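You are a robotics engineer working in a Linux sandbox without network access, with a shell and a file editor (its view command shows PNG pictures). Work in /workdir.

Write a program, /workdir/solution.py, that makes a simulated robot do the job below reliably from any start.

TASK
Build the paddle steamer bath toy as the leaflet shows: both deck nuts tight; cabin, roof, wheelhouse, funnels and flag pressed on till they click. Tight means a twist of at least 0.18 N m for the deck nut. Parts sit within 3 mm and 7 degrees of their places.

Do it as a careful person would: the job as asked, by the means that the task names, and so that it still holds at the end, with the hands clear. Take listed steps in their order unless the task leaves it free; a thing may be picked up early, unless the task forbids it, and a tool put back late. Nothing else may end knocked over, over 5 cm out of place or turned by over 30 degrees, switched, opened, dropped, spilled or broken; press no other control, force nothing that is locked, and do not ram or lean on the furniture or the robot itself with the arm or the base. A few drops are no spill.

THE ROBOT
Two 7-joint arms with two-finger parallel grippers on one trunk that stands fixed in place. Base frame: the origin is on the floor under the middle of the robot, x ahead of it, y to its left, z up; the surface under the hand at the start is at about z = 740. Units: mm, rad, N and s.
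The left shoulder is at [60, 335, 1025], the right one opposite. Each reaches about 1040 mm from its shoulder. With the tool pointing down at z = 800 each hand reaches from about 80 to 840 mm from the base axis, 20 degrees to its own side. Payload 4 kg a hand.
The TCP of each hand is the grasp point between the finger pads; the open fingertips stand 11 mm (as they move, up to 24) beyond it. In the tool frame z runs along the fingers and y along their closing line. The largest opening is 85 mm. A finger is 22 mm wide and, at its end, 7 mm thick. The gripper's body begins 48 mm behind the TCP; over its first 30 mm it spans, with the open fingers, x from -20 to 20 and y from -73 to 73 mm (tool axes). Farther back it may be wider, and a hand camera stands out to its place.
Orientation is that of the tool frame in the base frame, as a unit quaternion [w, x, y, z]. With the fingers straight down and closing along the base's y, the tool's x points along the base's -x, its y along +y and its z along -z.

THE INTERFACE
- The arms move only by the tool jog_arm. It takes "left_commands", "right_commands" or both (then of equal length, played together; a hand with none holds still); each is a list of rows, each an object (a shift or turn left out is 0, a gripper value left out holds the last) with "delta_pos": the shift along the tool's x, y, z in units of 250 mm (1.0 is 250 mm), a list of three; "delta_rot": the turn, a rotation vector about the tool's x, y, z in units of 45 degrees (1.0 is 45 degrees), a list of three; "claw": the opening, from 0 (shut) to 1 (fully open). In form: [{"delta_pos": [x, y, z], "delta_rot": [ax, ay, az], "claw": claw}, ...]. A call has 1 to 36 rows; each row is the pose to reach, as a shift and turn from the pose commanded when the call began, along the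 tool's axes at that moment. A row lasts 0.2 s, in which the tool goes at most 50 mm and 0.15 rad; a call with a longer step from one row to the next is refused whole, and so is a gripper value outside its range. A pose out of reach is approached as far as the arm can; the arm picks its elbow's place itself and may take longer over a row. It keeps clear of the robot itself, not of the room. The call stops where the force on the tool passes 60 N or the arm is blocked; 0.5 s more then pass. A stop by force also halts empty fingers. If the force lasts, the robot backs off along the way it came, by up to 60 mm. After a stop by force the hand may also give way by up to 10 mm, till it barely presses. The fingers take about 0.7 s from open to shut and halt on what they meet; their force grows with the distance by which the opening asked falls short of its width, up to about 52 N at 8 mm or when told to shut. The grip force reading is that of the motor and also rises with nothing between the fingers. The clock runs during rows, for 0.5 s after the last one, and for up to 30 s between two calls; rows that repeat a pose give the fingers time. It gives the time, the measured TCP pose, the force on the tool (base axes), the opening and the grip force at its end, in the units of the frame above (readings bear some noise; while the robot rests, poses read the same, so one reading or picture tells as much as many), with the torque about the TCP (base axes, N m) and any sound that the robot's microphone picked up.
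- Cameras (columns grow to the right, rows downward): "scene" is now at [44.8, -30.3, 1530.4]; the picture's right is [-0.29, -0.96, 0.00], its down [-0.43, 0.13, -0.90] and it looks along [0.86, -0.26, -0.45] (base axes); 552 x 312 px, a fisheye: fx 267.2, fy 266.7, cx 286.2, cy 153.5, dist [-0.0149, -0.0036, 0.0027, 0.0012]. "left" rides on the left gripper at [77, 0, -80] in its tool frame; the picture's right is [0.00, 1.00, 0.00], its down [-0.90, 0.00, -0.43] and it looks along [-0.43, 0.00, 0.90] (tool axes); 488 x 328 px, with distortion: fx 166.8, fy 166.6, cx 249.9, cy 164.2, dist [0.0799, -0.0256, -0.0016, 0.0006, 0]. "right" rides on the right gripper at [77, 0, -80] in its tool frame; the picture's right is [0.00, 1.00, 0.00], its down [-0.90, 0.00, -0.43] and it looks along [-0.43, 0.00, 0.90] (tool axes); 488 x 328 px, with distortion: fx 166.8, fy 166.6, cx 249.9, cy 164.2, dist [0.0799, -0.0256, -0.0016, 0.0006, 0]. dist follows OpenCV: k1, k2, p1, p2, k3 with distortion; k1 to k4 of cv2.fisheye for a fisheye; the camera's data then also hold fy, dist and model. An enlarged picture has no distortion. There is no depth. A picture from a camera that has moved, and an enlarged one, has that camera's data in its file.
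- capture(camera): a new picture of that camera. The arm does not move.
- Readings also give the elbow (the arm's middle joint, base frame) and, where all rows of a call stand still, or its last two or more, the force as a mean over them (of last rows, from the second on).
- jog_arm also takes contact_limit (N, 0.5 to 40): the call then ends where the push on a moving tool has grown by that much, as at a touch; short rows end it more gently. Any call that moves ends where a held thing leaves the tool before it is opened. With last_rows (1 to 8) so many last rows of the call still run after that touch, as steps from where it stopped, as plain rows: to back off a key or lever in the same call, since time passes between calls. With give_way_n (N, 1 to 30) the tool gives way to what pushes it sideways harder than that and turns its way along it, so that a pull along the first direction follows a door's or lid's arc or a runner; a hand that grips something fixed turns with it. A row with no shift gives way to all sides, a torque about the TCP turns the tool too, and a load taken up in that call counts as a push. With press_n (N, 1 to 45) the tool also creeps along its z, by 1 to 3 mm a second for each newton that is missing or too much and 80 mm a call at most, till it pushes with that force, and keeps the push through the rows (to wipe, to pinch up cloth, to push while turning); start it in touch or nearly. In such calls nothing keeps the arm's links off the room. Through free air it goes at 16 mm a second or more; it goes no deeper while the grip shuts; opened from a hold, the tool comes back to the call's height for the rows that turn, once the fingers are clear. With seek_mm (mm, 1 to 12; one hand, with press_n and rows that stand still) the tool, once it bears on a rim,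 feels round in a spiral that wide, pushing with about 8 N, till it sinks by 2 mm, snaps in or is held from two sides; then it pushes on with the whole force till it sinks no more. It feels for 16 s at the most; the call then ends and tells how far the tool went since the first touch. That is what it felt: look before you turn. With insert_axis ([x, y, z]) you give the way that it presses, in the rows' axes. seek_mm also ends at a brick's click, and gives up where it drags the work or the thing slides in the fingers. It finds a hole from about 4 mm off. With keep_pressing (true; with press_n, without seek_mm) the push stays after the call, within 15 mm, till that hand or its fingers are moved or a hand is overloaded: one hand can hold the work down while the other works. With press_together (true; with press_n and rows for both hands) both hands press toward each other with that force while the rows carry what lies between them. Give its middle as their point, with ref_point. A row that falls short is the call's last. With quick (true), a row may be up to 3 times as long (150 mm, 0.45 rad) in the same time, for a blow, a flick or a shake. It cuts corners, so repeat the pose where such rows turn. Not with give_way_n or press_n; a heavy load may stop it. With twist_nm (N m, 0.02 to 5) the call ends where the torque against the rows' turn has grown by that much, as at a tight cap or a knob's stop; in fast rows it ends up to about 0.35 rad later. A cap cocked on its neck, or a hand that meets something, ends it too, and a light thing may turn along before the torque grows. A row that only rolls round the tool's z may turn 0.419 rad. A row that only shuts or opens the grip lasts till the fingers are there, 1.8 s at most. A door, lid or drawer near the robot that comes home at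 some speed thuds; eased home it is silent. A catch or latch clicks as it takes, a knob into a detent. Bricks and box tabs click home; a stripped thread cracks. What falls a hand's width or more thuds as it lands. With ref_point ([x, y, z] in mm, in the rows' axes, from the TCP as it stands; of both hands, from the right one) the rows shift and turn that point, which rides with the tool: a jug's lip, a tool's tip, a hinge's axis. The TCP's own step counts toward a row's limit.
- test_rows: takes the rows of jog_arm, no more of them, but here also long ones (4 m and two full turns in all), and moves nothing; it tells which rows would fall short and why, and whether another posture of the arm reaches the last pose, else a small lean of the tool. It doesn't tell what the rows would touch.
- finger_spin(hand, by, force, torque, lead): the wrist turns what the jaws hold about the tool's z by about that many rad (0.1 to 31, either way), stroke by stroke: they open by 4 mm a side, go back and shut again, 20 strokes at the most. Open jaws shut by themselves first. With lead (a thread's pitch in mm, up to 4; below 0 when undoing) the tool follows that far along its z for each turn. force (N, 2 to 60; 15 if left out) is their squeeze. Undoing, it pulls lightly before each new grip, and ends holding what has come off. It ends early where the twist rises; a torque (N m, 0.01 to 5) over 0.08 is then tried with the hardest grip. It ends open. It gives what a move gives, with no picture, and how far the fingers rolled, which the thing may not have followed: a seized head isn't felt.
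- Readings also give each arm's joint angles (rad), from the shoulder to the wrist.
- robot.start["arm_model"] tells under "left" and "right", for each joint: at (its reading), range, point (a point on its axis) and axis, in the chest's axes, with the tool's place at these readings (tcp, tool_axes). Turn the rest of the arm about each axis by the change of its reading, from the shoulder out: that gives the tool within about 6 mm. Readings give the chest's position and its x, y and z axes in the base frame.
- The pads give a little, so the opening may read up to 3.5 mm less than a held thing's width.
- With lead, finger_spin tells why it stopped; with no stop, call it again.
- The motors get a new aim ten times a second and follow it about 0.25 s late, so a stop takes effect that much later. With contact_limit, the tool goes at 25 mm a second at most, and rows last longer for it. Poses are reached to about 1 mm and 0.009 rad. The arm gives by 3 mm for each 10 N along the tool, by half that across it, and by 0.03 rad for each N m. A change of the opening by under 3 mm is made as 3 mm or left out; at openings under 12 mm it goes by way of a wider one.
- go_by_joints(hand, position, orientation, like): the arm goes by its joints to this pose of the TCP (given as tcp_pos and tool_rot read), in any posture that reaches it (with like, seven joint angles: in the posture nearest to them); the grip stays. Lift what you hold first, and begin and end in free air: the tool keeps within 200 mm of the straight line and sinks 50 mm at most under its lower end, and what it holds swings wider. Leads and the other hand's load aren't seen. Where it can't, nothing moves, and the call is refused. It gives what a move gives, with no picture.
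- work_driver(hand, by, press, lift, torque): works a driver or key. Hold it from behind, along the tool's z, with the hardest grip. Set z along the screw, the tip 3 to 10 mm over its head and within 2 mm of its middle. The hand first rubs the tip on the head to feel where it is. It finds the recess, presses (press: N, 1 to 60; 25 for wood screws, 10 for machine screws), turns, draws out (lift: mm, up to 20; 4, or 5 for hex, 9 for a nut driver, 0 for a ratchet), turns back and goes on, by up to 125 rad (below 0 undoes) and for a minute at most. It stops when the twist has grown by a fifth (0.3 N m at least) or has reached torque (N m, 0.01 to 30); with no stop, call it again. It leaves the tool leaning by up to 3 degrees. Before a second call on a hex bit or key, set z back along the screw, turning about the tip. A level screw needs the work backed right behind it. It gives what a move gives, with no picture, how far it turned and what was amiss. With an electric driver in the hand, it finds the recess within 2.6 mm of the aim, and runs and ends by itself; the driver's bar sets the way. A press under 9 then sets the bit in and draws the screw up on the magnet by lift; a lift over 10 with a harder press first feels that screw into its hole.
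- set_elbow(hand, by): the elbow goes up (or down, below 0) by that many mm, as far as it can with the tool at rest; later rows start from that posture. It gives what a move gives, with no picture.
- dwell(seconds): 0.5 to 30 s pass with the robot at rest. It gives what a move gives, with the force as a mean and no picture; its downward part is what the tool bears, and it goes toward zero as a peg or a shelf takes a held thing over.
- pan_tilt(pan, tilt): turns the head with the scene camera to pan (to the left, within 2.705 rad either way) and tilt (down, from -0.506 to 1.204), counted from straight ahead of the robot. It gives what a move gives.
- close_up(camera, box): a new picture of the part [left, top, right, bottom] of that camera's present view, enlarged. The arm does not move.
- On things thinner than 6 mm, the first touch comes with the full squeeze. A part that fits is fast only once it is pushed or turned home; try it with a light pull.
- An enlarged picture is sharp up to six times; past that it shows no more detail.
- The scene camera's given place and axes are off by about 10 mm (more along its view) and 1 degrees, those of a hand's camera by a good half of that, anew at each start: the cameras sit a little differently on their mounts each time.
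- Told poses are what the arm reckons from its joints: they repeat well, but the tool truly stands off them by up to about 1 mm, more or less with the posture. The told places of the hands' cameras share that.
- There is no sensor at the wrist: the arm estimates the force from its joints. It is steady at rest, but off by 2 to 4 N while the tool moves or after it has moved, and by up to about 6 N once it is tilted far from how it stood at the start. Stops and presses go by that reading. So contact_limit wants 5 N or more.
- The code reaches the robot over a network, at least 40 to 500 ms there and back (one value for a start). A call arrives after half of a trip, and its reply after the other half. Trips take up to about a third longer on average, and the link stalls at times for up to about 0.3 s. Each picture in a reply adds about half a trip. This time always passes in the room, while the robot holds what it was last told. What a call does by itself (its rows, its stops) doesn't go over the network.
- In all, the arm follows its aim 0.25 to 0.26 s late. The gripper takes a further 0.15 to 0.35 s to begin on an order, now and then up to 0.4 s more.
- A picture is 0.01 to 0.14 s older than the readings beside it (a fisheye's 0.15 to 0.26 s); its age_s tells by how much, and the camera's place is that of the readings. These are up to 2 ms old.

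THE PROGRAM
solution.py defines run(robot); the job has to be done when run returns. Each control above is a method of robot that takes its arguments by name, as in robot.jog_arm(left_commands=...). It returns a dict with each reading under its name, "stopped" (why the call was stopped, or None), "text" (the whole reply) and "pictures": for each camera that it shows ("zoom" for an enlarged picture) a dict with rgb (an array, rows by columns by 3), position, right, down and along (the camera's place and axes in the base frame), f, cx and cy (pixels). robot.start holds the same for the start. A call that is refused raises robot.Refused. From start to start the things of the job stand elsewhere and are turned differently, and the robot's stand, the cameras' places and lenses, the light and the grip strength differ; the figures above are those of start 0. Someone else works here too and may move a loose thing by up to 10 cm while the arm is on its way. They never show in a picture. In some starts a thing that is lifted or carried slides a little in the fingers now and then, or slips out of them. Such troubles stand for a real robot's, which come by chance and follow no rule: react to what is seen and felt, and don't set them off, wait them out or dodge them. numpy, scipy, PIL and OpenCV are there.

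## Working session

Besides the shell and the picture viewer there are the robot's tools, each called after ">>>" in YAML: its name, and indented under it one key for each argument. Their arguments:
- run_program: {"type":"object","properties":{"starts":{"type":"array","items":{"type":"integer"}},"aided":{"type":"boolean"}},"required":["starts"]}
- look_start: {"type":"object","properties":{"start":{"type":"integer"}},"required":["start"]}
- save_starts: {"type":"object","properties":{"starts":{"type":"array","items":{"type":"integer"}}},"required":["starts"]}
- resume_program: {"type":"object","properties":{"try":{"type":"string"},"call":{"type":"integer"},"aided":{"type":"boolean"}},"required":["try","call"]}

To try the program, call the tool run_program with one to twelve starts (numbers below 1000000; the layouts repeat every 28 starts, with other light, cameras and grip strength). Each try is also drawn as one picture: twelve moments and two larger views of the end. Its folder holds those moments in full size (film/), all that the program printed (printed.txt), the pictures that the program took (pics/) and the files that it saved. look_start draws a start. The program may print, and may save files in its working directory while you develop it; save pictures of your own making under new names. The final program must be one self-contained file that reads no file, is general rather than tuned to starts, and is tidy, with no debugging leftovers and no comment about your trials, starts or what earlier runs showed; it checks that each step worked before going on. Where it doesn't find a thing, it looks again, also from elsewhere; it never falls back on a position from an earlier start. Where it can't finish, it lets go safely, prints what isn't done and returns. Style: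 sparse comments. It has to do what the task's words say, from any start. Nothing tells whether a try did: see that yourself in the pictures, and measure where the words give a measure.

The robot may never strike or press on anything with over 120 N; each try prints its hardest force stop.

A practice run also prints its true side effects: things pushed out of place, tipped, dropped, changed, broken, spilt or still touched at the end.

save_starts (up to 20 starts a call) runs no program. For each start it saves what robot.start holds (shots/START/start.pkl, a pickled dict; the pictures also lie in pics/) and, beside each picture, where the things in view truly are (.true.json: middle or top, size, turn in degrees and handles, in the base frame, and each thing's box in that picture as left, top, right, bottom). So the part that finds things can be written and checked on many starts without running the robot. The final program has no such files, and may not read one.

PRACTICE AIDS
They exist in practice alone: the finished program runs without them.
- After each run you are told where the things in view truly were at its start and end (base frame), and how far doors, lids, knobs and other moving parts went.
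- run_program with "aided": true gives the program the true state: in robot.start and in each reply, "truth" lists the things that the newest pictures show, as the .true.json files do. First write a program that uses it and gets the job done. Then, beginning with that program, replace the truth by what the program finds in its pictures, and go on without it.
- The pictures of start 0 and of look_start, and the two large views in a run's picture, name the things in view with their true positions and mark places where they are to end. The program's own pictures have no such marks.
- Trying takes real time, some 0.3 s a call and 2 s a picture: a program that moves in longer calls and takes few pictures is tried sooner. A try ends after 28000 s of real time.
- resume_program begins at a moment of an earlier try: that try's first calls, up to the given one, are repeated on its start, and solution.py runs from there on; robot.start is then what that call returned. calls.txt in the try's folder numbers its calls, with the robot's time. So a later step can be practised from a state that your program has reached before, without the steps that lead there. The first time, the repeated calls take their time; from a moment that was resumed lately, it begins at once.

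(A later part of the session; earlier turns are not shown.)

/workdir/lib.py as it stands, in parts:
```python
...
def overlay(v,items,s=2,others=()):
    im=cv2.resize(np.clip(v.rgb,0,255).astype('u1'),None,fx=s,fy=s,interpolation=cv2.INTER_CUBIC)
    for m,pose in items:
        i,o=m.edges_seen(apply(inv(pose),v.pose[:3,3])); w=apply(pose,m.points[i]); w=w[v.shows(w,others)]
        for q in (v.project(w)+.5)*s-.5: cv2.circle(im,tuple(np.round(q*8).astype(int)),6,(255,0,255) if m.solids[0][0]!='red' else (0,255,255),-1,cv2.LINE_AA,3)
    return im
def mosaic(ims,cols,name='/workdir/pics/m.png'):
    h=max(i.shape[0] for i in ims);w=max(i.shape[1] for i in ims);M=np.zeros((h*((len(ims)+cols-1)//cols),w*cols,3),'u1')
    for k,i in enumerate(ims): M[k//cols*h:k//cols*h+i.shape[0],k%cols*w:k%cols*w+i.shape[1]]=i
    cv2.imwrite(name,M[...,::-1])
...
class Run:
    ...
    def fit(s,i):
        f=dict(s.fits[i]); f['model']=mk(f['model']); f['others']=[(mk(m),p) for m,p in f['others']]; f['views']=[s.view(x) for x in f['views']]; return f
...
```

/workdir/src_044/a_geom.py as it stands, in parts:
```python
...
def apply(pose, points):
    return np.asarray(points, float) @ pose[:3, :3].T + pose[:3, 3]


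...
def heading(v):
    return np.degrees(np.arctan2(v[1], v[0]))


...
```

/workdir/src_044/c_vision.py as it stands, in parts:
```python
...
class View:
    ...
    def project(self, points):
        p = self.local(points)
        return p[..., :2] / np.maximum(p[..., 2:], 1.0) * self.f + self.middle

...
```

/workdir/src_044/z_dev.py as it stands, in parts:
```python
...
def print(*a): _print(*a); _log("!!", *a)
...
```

```bash
cd /workdir; grep -n "funnel" runs/044_start423/log.txt | head -40; sed -n '/c478/,/c500/p' runs/044_start423/log.txt | cut -c1-260 | head -80
```

```text
32:#33 spot funnel 0.75 1.00 <643.6 -271.8 756.2 h -60.0 90.3 124.7>
33:#35 spot funnel 0.68 1.00 <701.4 -66.4 751.8 h 40.5 89.4 18.2>
609:#279 ACTION bring funnel 1227.3
610:#279 plan funnel right False 10.27 44 58 58 [631.1 -253.7 766.0 0.00 0.00 0.00 34.7] [622.0 -150.0 768.1 0.00 -0.00 0.00 -10.26]
613:#282 spot funnel 0.84 0.96 <650.6 -270.2 755.9 h 135.4 89.6 123.5>
614:#284 refine funnel 0.82 <650.7 -270.2 755.9 h 132.6 90.0 123.8> 0.83 <650.6 -270.2 755.8 h -170.0 89.7 123.6>
615:#284 plan funnel right True 2.94 24 38 38 [630.7 -240.4 772.4 -0.14 -0.10 -0.00 123.8] [582.6 93.7 864.6 1.36 0.31 0.00 103.0]
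617:#289 spot funnel 0.72 0.98 <649.9 -269.5 756.3 h 25.3 90.1 123.6>
618:#291 refine funnel 0.72 <649.9 -269.5 756.3 h -34.9 90.0 123.6> 0.71 <649.8 -269.3 756.6 h 33.7 90.0 123.6>
619:#291 plan funnel right True 2.94 24 38 38 [630.0 -239.6 772.7 -0.15 -0.10 -0.00 123.6] [582.6 93.7 864.6 1.36 0.31 0.00 103.0]
623:#293 refine funnel 0.67 <650.0 -269.3 756.5 h -48.9 90.1 123.6> 0.66 <650.0 -269.4 756.5 h 31.3 90.2 123.7>
640:#294 ACTION bring funnel 1312.0
641:#294 plan funnel right True 3.25 24 38 38 [628.7 -236.8 769.6 -0.30 -0.20 -0.00 123.5] [582.5 94.4 867.4 1.19 0.28 0.00 103.0]
643:#298 spot funnel 0.72 0.97 <650.8 -266.5 753.8 h 90.9 89.3 124.0>
644:#300 refine funnel 0.70 <650.9 -266.7 753.8 h 121.7 89.8 124.0> 0.71 <651.6 -267.8 752.5 h 41.4 89.9 124.0>
645:#300 plan funnel right True 2.92 24 38 38 [627.8 -232.5 768.4 -0.43 -0.29 -0.00 124.0] [582.2 95.6 870.0 1.02 0.24 0.00 103.0]
649:#302 refine funnel 0.73 <651.8 -268.2 752.0 h -54.7 90.1 124.0> 0.72 <651.9 -268.2 752.0 h 26.0 90.1 124.0>
736:!! Stopped: the boat is not where it was. Not done: funnel, funnel, mast, lookout basket, flag, rudder, last check of the catches.
  c478 jog l 290.0 589.8 959.1 F -1 -0 0 o 85.1 0 
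  c480 jog r 630.9 -253.8 815.7 F -1 0 -0 o 85.1 0 
#282 spot funnel 0.84 0.96 <650.6 -270.2 755.9 h 135.4 89.6 123.5>
#284 refine funnel 0.82 <650.7 -270.2 755.9 h 132.6 90.0 123.8> 0.83 <650.6 -270.2 755.8 h -170.0 89.7 123.6>
#284 plan funnel right True 2.94 24 38 38 [630.7 -240.4 772.4 -0.14 -0.10 -0.00 123.8] [582.6 93.7 864.6 1.36 0.31 0.00 103.0]
  c483 jog r 631.0 -240.2 822.1 F -2 1 -2 o 85.1 0 
#289 spot funnel 0.72 0.98 <649.9 -269.5 756.3 h 25.3 90.1 123.6>
#291 refine funnel 0.72 <649.9 -269.5 756.3 h -34.9 90.0 123.6> 0.71 <649.8 -269.3 756.6 h 33.7 90.0 123.6>
#291 plan funnel right True 2.94 24 38 38 [630.0 -239.6 772.7 -0.15 -0.10 -0.00 123.6] [582.6 93.7 864.6 1.36 0.31 0.00 103.0]
  c485 jog r 631.0 -240.2 822.0 F -2 0 -2 o 38.4 0 
  c486 jog r 630.3 -238.1 807.9 F -1 -1 -2 o 38.4 0 
  c487 jog r contact=7 630.3 -239.2 772.7 F -0 3 -2 o 38.4 0 
#293 refine funnel 0.67 <650.0 -269.3 756.5 h -48.9 90.1 123.6> 0.66 <650.0 -269.4 756.5 h 31.3 90.2 123.7>
  c489 jog r 630.7 -238.9 773.2 F 2 2 -2 o 27.5 53 
#293 off <0.3 0.5 0.3 r -0.2 -0.2 0.0>
  c490 jog r 630.6 -238.6 822.7 F -1 -1 -5 o 27.5 53 
  c492 jog r 597.0 -6.4 922.0 F -1 -2 -4 o 27.2 53 stopped in row 24 (right hand): the held thing left the tool; the commanded pose is now the measured one
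!! Trying again: the right arm stopped in row 24 (right hand): the held thing left the tool; the commanded pose is now the measured one
  c493 jog r 597.0 -6.0 921.6 F -1 -1 -2 o 27.2 53 
  c494 jog r 596.8 -6.8 973.1 F 0 -0 0 o 22.7 53 heard: thud
  c496 jog r 630.3 -239.5 912.5 F -1 1 -1 o 22.7 53 heard: thud, thud
  c497 jog r contact=8 629.9 -240.0 822.7 F -0 1 -0 o 22.4 53 
  c498 jog r 629.8 -239.2 823.1 F -0 1 -0 o 22.4 52 
#294 hold 0.78 0.70 <-0.6 0.4 -3.3 r 0.1 -0.1 0.4>
  c500 jog r 629.7 -239.0 808.0 F -1 0 -2 o 22.4 52 
```

```bash
cd /workdir && cat lib.py && cat src/z_dev.py && cat t_mc.py && ls runs | tail -50
```

```text
import glob,pickle,json,sys,time,os
os.environ['OPENBLAS_NUM_THREADS']='1'
for _f in sorted(glob.glob('/workdir/src/[a-y]_*.py')): exec(compile(open(_f).read(),_f,'exec'))
np.set_printoptions(precision=2,suppress=True,linewidth=200)
def overlay(v,items,s=2,others=()):
    im=cv2.resize(np.clip(v.rgb,0,255).astype('u1'),None,fx=s,fy=s,interpolation=cv2.INTER_CUBIC)
    for m,pose in items:
        i,o=m.edges_seen(apply(inv(pose),v.pose[:3,3])); w=apply(pose,m.points[i]); w=w[v.shows(w,others)]
        for q in (v.project(w)+.5)*s-.5: cv2.circle(im,tuple(np.round(q*8).astype(int)),6,(255,0,255) if m.solids[0][0]!='red' else (0,255,255),-1,cv2.LINE_AA,3)
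    return im
def mosaic(ims,cols,name='/workdir/pics/m.png'):
    h=max(i.shape[0] for i in ims);w=max(i.shape[1] for i in ims);M=np.zeros((h*((len(ims)+cols-1)//cols),w*cols,3),'u1')
    for k,i in enumerate(ims): M[k//cols*h:k//cols*h+i.shape[0],k%cols*w:k%cols*w+i.shape[1]]=i
    cv2.imwrite(name,M[...,::-1])
def truth(layout):
    seen={}
    for c in ['scene','left','right']:
        for t in json.load(open(f'/workdir/shots/{layout%28}/pics/000_{c}.true.json'))['things']:
            if 'centre' in t: seen[(t['name'],tuple(t['centre']))]=t
    return list(seen.values())
def zooms(run):
    out=[]
    for f in sorted(glob.glob(run+'/pics/*_zoom.json'),key=lambda f:int(f.split('/')[-1].split('_')[0])):
        out.append(f)
    return out
def load(f):
    p=json.load(open(f)); p['rgb']=cv2.imread(f[:-5]+'.png')[...,::-1].copy(); return p
def note(*a): pass
def pano(run):
    if os.path.exists(run+'/survey.pkl'):
        T=pickle.load(open(run+'/survey.pkl','rb'))['tiles']; return stitch([T[1],T[0],T[2]],1150)
    return stitch([load(f) for f in zooms(run)[:3]],1150)
def mk(d):
    m=Model.__new__(Model); m.__dict__=dict(d); m.__dict__.setdefault('cores',m.points); m.__dict__.setdefault('fillets',0*m.points[:,:1]); return m
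class Run:
    def __init__(s,run):
        s.run=glob.glob('/workdir/runs/*'+run)[-1] if not os.path.exists(run) else run; s.fits=pickle.load(open(s.run+'/log.pkl','rb'))['fits']; s.z=zooms(s.run)
    def view(s,src):
        v=View(pano(s.run) if src[0] is None else stitch([load(s.z[i]) for i in src[0]],1150) if isinstance(src[0],list) else load(s.z[src[0]]),src[1],src[2]); v.blockers=[(mk(m),p) for m,p in src[3]]; v.tool=v.told@inv(HAND_CAMERA); return v
    def fit(s,i):
        f=dict(s.fits[i]); f['model']=mk(f['model']); f['others']=[(mk(m),p) for m,p in f['others']]; f['views']=[s.view(x) for x in f['views']]; return f
class R0: start=dict(pictures=dict(left=0,right=0,scene=0),left_tcp_pos=[250,520,1000],right_tcp_pos=[250,-520,1000],left_tool_rot=[0,0,1,0],right_tool_rot=[0,0,1,0],left_opening=85,right_opening=85)
def true_pose(kind,t):
    R=rz(t['yaw'])@(rx(90) if t['tilt']>45 or kind is AXLE else np.eye(4))
    return shift(*t['centre'])@R@shift(*-kind.model.centre)
def true_bench(k):
    w=Builder(R0); b=w.bench; tr=truth(k); last=lambda n:n.split()[-1]
    for t in tr:
        if 'tray' in t['name']: b.trays['grey' in t['name']].pose=shift(*t['centre'][:2],740)@rz(wrap(2*(t['yaw']+90))/2)
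        if 'leaflet' in t['name']: b.leaflet.pose=shift(*t['centre'][:2],740)@rz(t['yaw']+90)@shift(-95)
        if 'hull' in t['name']: b.boat.pose=true_pose(HULL,t)
    if b.trays[0].pose is None: t=[t for t in tr if last(t['name'])=='mast'][0]; b.trays[0].pose=shift(*t['centre'][:2],740)@rz(t['yaw']+90)@shift(-40,88)
    if b.trays[1].pose is None: b.trays[1].pose=shift(682,b.trays[0].pose[1,3]+645,740)
    mid=b.trays[0].pose[1,3]+320; b.area=np.array([504,1080,mid-586,mid+586])
    if b.leaflet.pose is None: b.leaflet.pose=shift(865,mid,740)
    for t in tr:
        p=next((p for p in b.loose if p.pose is None and last(p.kind.name)==last(t['name'])),None)
        if p:
            p.pose=true_pose(p.kind,t); s=p.kind.settled(p.pose,b.floor(p.centre))
            if abs(apply(s,p.kind.model.centre)[2]-t['centre'][2])<1.6 and not(p.kind is RUDDER and t['tilt']<45): p.pose=s
    return w


import pickle as _pickle, re as _re, traceback as _tb, time as _time, sys as _sys
TRIES = 6
_LOG = dict(fits=[], n=0, t=0.0, states=[])
_out = open("log.txt", "w"); _print = print
def _log(*a, **k): _print(*a, file=_out, flush=True)
def print(*a): _print(*a); _log("!!", *a)
def _fmt(x):
    if isinstance(x, np.ndarray) and x.shape == (4, 4):
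        e = Rotation.from_matrix(x[:3, :3]).as_rotvec(degrees=True) if turn_between(x, np.eye(4)) < 15 else [heading(x[:3, 0]), lean(x), heading(x[:3, 2])]
        return "<%.1f %.1f %.1f %s %.1f %.1f %.1f>" % (*x[:3, 3], "r" if turn_between(x, np.eye(4)) < 15 else "h", *e)
    if isinstance(x, (np.ndarray, list, tuple)): return "[" + " ".join(_fmt(v) for v in x) + "]"
    if isinstance(x, (float, np.floating)): return "%.2f" % x if abs(x) < 20 else "%.1f" % x
    return str(x)
def note(*a): _log("#%d" % (len(_LOG["fits"]) - 1), *map(_fmt, a))
_call = Link.__call__
def _dev_call(self, control, **a):
    r = _call(self, control, **a); _LOG["calls"] = _LOG.get("calls", 0) + 1
    if control == "close_up":
        r["pictures"]["zoom"]["index"] = _LOG["n"]; _LOG["n"] += 1; return r
    if control == "capture": return r
    h = a.get("hand") or ("left" if "left_commands" in a else "right")
    text = " | ".join(l for l in r["text"].split("\n") if l.strip() and not _re.match(r"(time|left_|right_|chest|head pan|truth|left joints allow|right joints allow)", l))
    if control == "test_rows":
        if "fall short" in text: _log("   test", text[:400])
        return r
    text = _re.sub(r"stopped in row (\d+) \(\w+ hand\): the force on the tool changed by as much as was asked[^|]*", r"TOUCH", text)
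    _log("  c%d" % _LOG["calls"], control[:3], h[0], *[f"{k[:7]}={_fmt(v)}" for k, v in a.items() if "commands" not in k and k not in ("hand", "position", "orientation", "like", "insert_axis")],
          "%.1f %.1f %.1f" % tuple(r[h + "_tcp_pos"]), "F %.0f %.0f %.0f" % tuple(r[h + "_wrist_force"]), "o", r[h + "_opening"], "%.0f" % r[h + "_gripper_force"], *(["q7", r[h + "_joint angles"][6]] if control == "finger_spin" else []), text[:520])
    return r
Link.__call__ = _dev_call
_view = View.__init__
def _dev_view(self, picture, mount=np.eye(4), gains=1.0):
    _view(self, picture, mount, gains); self.src = (picture.get("index"), mount, gains)
View.__init__ = _dev_view
_fit = Fit.__init__
def _dev_fit(self, model, guess, views, slack, reach=6.0, others=(), pivot=None):
    _fit(self, model, guess, views, slack, reach, others, pivot); self.guess = guess
    if _sys._getframe(1).f_code.co_name not in ("search", "<listcomp>", "<genexpr>", "attempt", "fit_fallen"): _keep(self, 2)
def _keep(self, depth=1):
    model, views, slack, reach, others, pivot = self.task; guess = self.guess
    _LOG["fits"].append(dict(by=_sys._getframe(depth).f_code.co_name, call=_LOG.get("calls"), model=model.__dict__, guess=guess, slack=slack, reach=reach, pivot=pivot, pose=self.pose, score=self.score, share=self.share,
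                             others=[(m.__dict__, p) for m, p in others], views=[(*v.src, [(m.__dict__, p) for m, p in v.blockers]) for v in views]))
Fit.__init__ = _dev_fit
_improved = Fit.improved
def _dev_improved(self, *a):
    f = _improved(self, *a)
    if f is not self and _sys._getframe(1).f_code.co_name not in ("improved", "<genexpr>"): _keep(f, 2)
    return f
Fit.improved = _dev_improved
_search = search
def search(*a, **k):
    f = _search(*a, **k)
    if f and _sys._getframe(1).f_code.co_name != "fit_fallen": _keep(f)
    return f
def _fallen(be, part, views, region, fit):
    _LOG.setdefault("fallen", []).append(dict(kind=part.kind.name, index=be.loose.index(part), built=len(be.built) - 1, region=region, area=be.area,
        fixed=[p.pose for p in [be.leaflet, be.boat, *be.trays]], loose=[(p.kind.name, p.pose) for p in be.loose],
        views=[(*v.src, [(m.__dict__, p) for m, p in v.blockers]) for v in views]))
    if fit: _keep(fit)
    note("FALLEN", part.kind.name, *([fit.score, fit.share, fit.pose] if fit else []))
_RESUME = globals().get("_RESUME")
def _cams(b): return [b.head] + [a.camera for a in b.arms]
def checkpoint(b, left):
    left -= 1
    if left > 15: return
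    be = b.bench
    st = dict(left=left, berth=be.berth, catches=b.link.catches, call=_LOG.get("calls"), area=be.area, fixed=[p.pose for p in [be.leaflet, be.boat, *be.trays]], loose=[(p.kind.name, p.pose) for p in be.loose],
              cams=[(c.mount, c.gains, {k: (v.shape if k == "rgb" else v) for k, v in c.lens.items()}) for c in _cams(b)])
    _LOG["states"].append(st); _log("CHECKPOINT", 14 - left, "call", _LOG.get("calls"), "t", b.link.state.get("time"))
def resumed(b, jobs):
    st = _RESUME
    if not st: return jobs
    be = b.bench; be.area = np.array(st["area"]); _LOG["calls"] = st["call"]
    for step in STEPS[:max(0, 14 - st["left"])]: be.attach(next(p for p in be.loose if p.kind is step.kind), step.place)
    for p, pose in zip([be.leaflet, be.boat, *be.trays] + be.loose, st["fixed"] + [q for _, q in st["loose"]]): p.pose = None if pose is None else np.array(pose)
    for c, (m, g, lens) in zip(_cams(b), st["cams"]): c.mount, c.gains, c.lens = np.array(m), np.array(g), dict(lens, rgb=np.zeros(lens["rgb"]))
    be.berth = st.get("berth", be.boat.pose)
    b.link.catches = st.get("catches", sum(s.fastening == "click" for s in STEPS[:max(0, 14 - st["left"])]))
    return jobs[-st["left"] - 1:]
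_run = run
def run(robot):
    if _RESUME: robot.start["pictures"] = dict(left=0, right=0, scene=0)
    try: _run(robot)
    except Exception: _log(_tb.format_exc()); raise
    finally:
        _pickle.dump(_LOG, open("log.pkl", "wb")); import resource; _log("cpu", round(_time.process_time()), "MB", resource.getrusage(0).ru_maxrss // 1024)
from lib import *
for seed in map(int,sys.argv[1:]):
    k=seed%28; rng=np.random.default_rng(seed)
    w=true_bench(k); b=w.bench
    dx=b.trays[0].pose[0,3]-683; b.area[0]+=50*(dx>25)
    if os.environ.get('STAND'):
        d=np.array([(50*(rng.random()<0.5))-50*(dx>25), rng.choice([-100,-50,0,50,100])+10-b.area[2:].mean()])
    else: d=np.zeros(2)
    d=d+rng.uniform(-6,6,2)
    for p in [b.leaflet,b.boat,*b.trays,*b.loose]:
        if p.pose is not None: p.pose=shift(*d)@p.pose
    b.area=b.area+[d[0],0,d[1],d[1]]+rng.uniform(-6,6,4)
    out=[]; t0=time.time()
    try:
        B=b.berths(*w.arms)
        for p in b.in_the_way(B[0][0]): m=Planner(b,w.arms,p).off(B[0][0]); p.pose=m.target; out.append('clear '+p.kind.name)
        m=Planner(b,w.arms,b.boat).towards([x for x in B if not b.in_the_way(x[0])]); b.boat.pose=b.berth=m.target; out.append('hull %.1f %s'%(m.cost,m.target[:2,3].round()))
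    except (Setback,AttributeError) as e: print(seed,k,d.round(),'HULL FAIL',e,flush=True); continue
    for i,step in enumerate(STEPS):
        if i in (3,4,5,8,11): b.boat.pose=b.berth@shift(*rng.uniform(-11,11,2))@rz(rng.uniform(-6,6))
        part=next(p for p in b.loose if p.kind is step.kind); s=''
        if part.pose is None: b.attach(part,step.place); continue
        try:
            for n in range(4):
                seat=b.boat.pose@step.place
                m=Planner(b,w.arms,part).towards([(seat, 0)] + [(seat @ a, 2 + turn_between(a, np.eye(4)) / 180) for a in step.askew])
                s+=' %s%.0f(%.0f>%.0f)'%(m.arm.name[0],m.cost,180-lean(part.pose@m.grasp.tool),180-lean(m.target@m.grasp.tool)); part.pose=m.target
                if m.final: break
            else: s+=' LOOP'
        except (Setback,AttributeError): s+=' FAIL'
        if n>1 or 'FAIL' in s: out.append(step.kind.name.split()[-1][:6]+s)
        try:
            def touch(arms,pt,keep=()):
                sp=Part(SPOT); sp.pose=shift(*apply(b.boat.pose,pt))@shift(z=8); m=Planner(b,arms,sp,keep_off=keep).straight_to(sp.pose); t=180-lean(sp.pose@m.grasp.tool)
                if m.cost>4: out.append('touch %s %.0f/%.1f'%(step.kind.name[-5:],t,m.cost))
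            if 'FAIL' in s or 'LOOP' in s: part.pose=seat
            if step.askew: Planner(b,w.arms,part,45).straight_to(seat).cost
            if step.fastening=='click': touch(w.arms,apply(step.place,[0,0,step.kind.model.corners[:,2].max()]))
            if step.fastening=='screw':
                far=[MAST_X,0,62] if step.place[0,3]>0 else [102,0,62]; h=w.arms[0 if apply(b.boat.pose,far)[1]>part.centre[1] else 1]
                touch([h],far,[lathe([(r, z) for r in (60, 100, 140) for z in range(80, 400, 15)]) + part.centre]); Planner(b,[h.other],part,4).straight_to(part.pose).cost
        except (Setback,AttributeError) as e: out.append('AFTER FAIL '+step.kind.name)
        b.attach(part,step.place)
    print(seed,k,d.round(),'%.0fs'%(time.time()-t0),' | '.join(out),flush=True)
038_start330
038_start366
038_start372
038_start374
038_start377
038_start378
038_start380
038_start382
039_start364
039_start365
039_start378
039_start383
039_start384
039_start389
040_start400
040_start401
040_start402
040_start403
040_start404
040_start405
040_start406
040_start407
041_start408
041_start409
041_start410
041_start411
041_start412
041_start413
041_start414
041_start415
042_start416
042_start417
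042_start418
042_start419
042_start420
042_start421
043_start422
043_start423
043_start424
043_start425
043_start426
043_start427
044_start1013
044_start401
044_start418
044_start422
044_start423
044_start424
044_start425
044_start427
```

```bash
cd /workdir && cat > t_423.py <<'EOF'
from lib import *
R=Run('044_start423')
ims=[]
for i in (282,289,293):
    f=R.fit(i); v=f['views'][-1]
    ims.append(overlay(v,[(f['model'],f['pose'])],2))
    print(i,f['by'],f['call'],f['score'])
f=R.fit(293)
for m,p in f['others']:
    print(len(m.solids),m.solids[0][0],p[:3,3],heading(p[:3,0]))
v=f['views'][0]
im=overlay(v,[],2)
for m,p in f['others']:
    if m.solids[0][0]=='tray':
        w=apply(p,m.cloud)
        for q in (v.project(w)+.5)*2-.5: cv2.circle(im,tuple(np.round(q*8).astype(int)),8,(255,0,255),-1,cv2.LINE_AA,3)
ims.append(im)
mosaic(ims,2)
EOF
python3 t_423.py
```

```text
282 search 481 0.8410640867828135
289 search 484 0.7199451109058
293 refine 488 0.6627073932006905
1 None [885.06 116.32 740.69] 1.9116365111845648
45 cream [583.86 125.73 740.4 ] -106.96822042687425
20 tray [ 684.59 -207.81  740.26] -1.082385566185062
20 grey [666.54 457.1  739.83] 0.9951421920924792
2 red [701.   -65.29 751.78] 39.85410638574777
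4 yellow [ 544.42 -299.37  776.72] 72.19521149726197
4 white [ 725.81 -299.48  745.18] 0.798601426105341
1 red [629.71 -53.17 739.88] 2.7623186649025904
2 green [ 663.39 -260.86  752.73] -23.589239669071823
```

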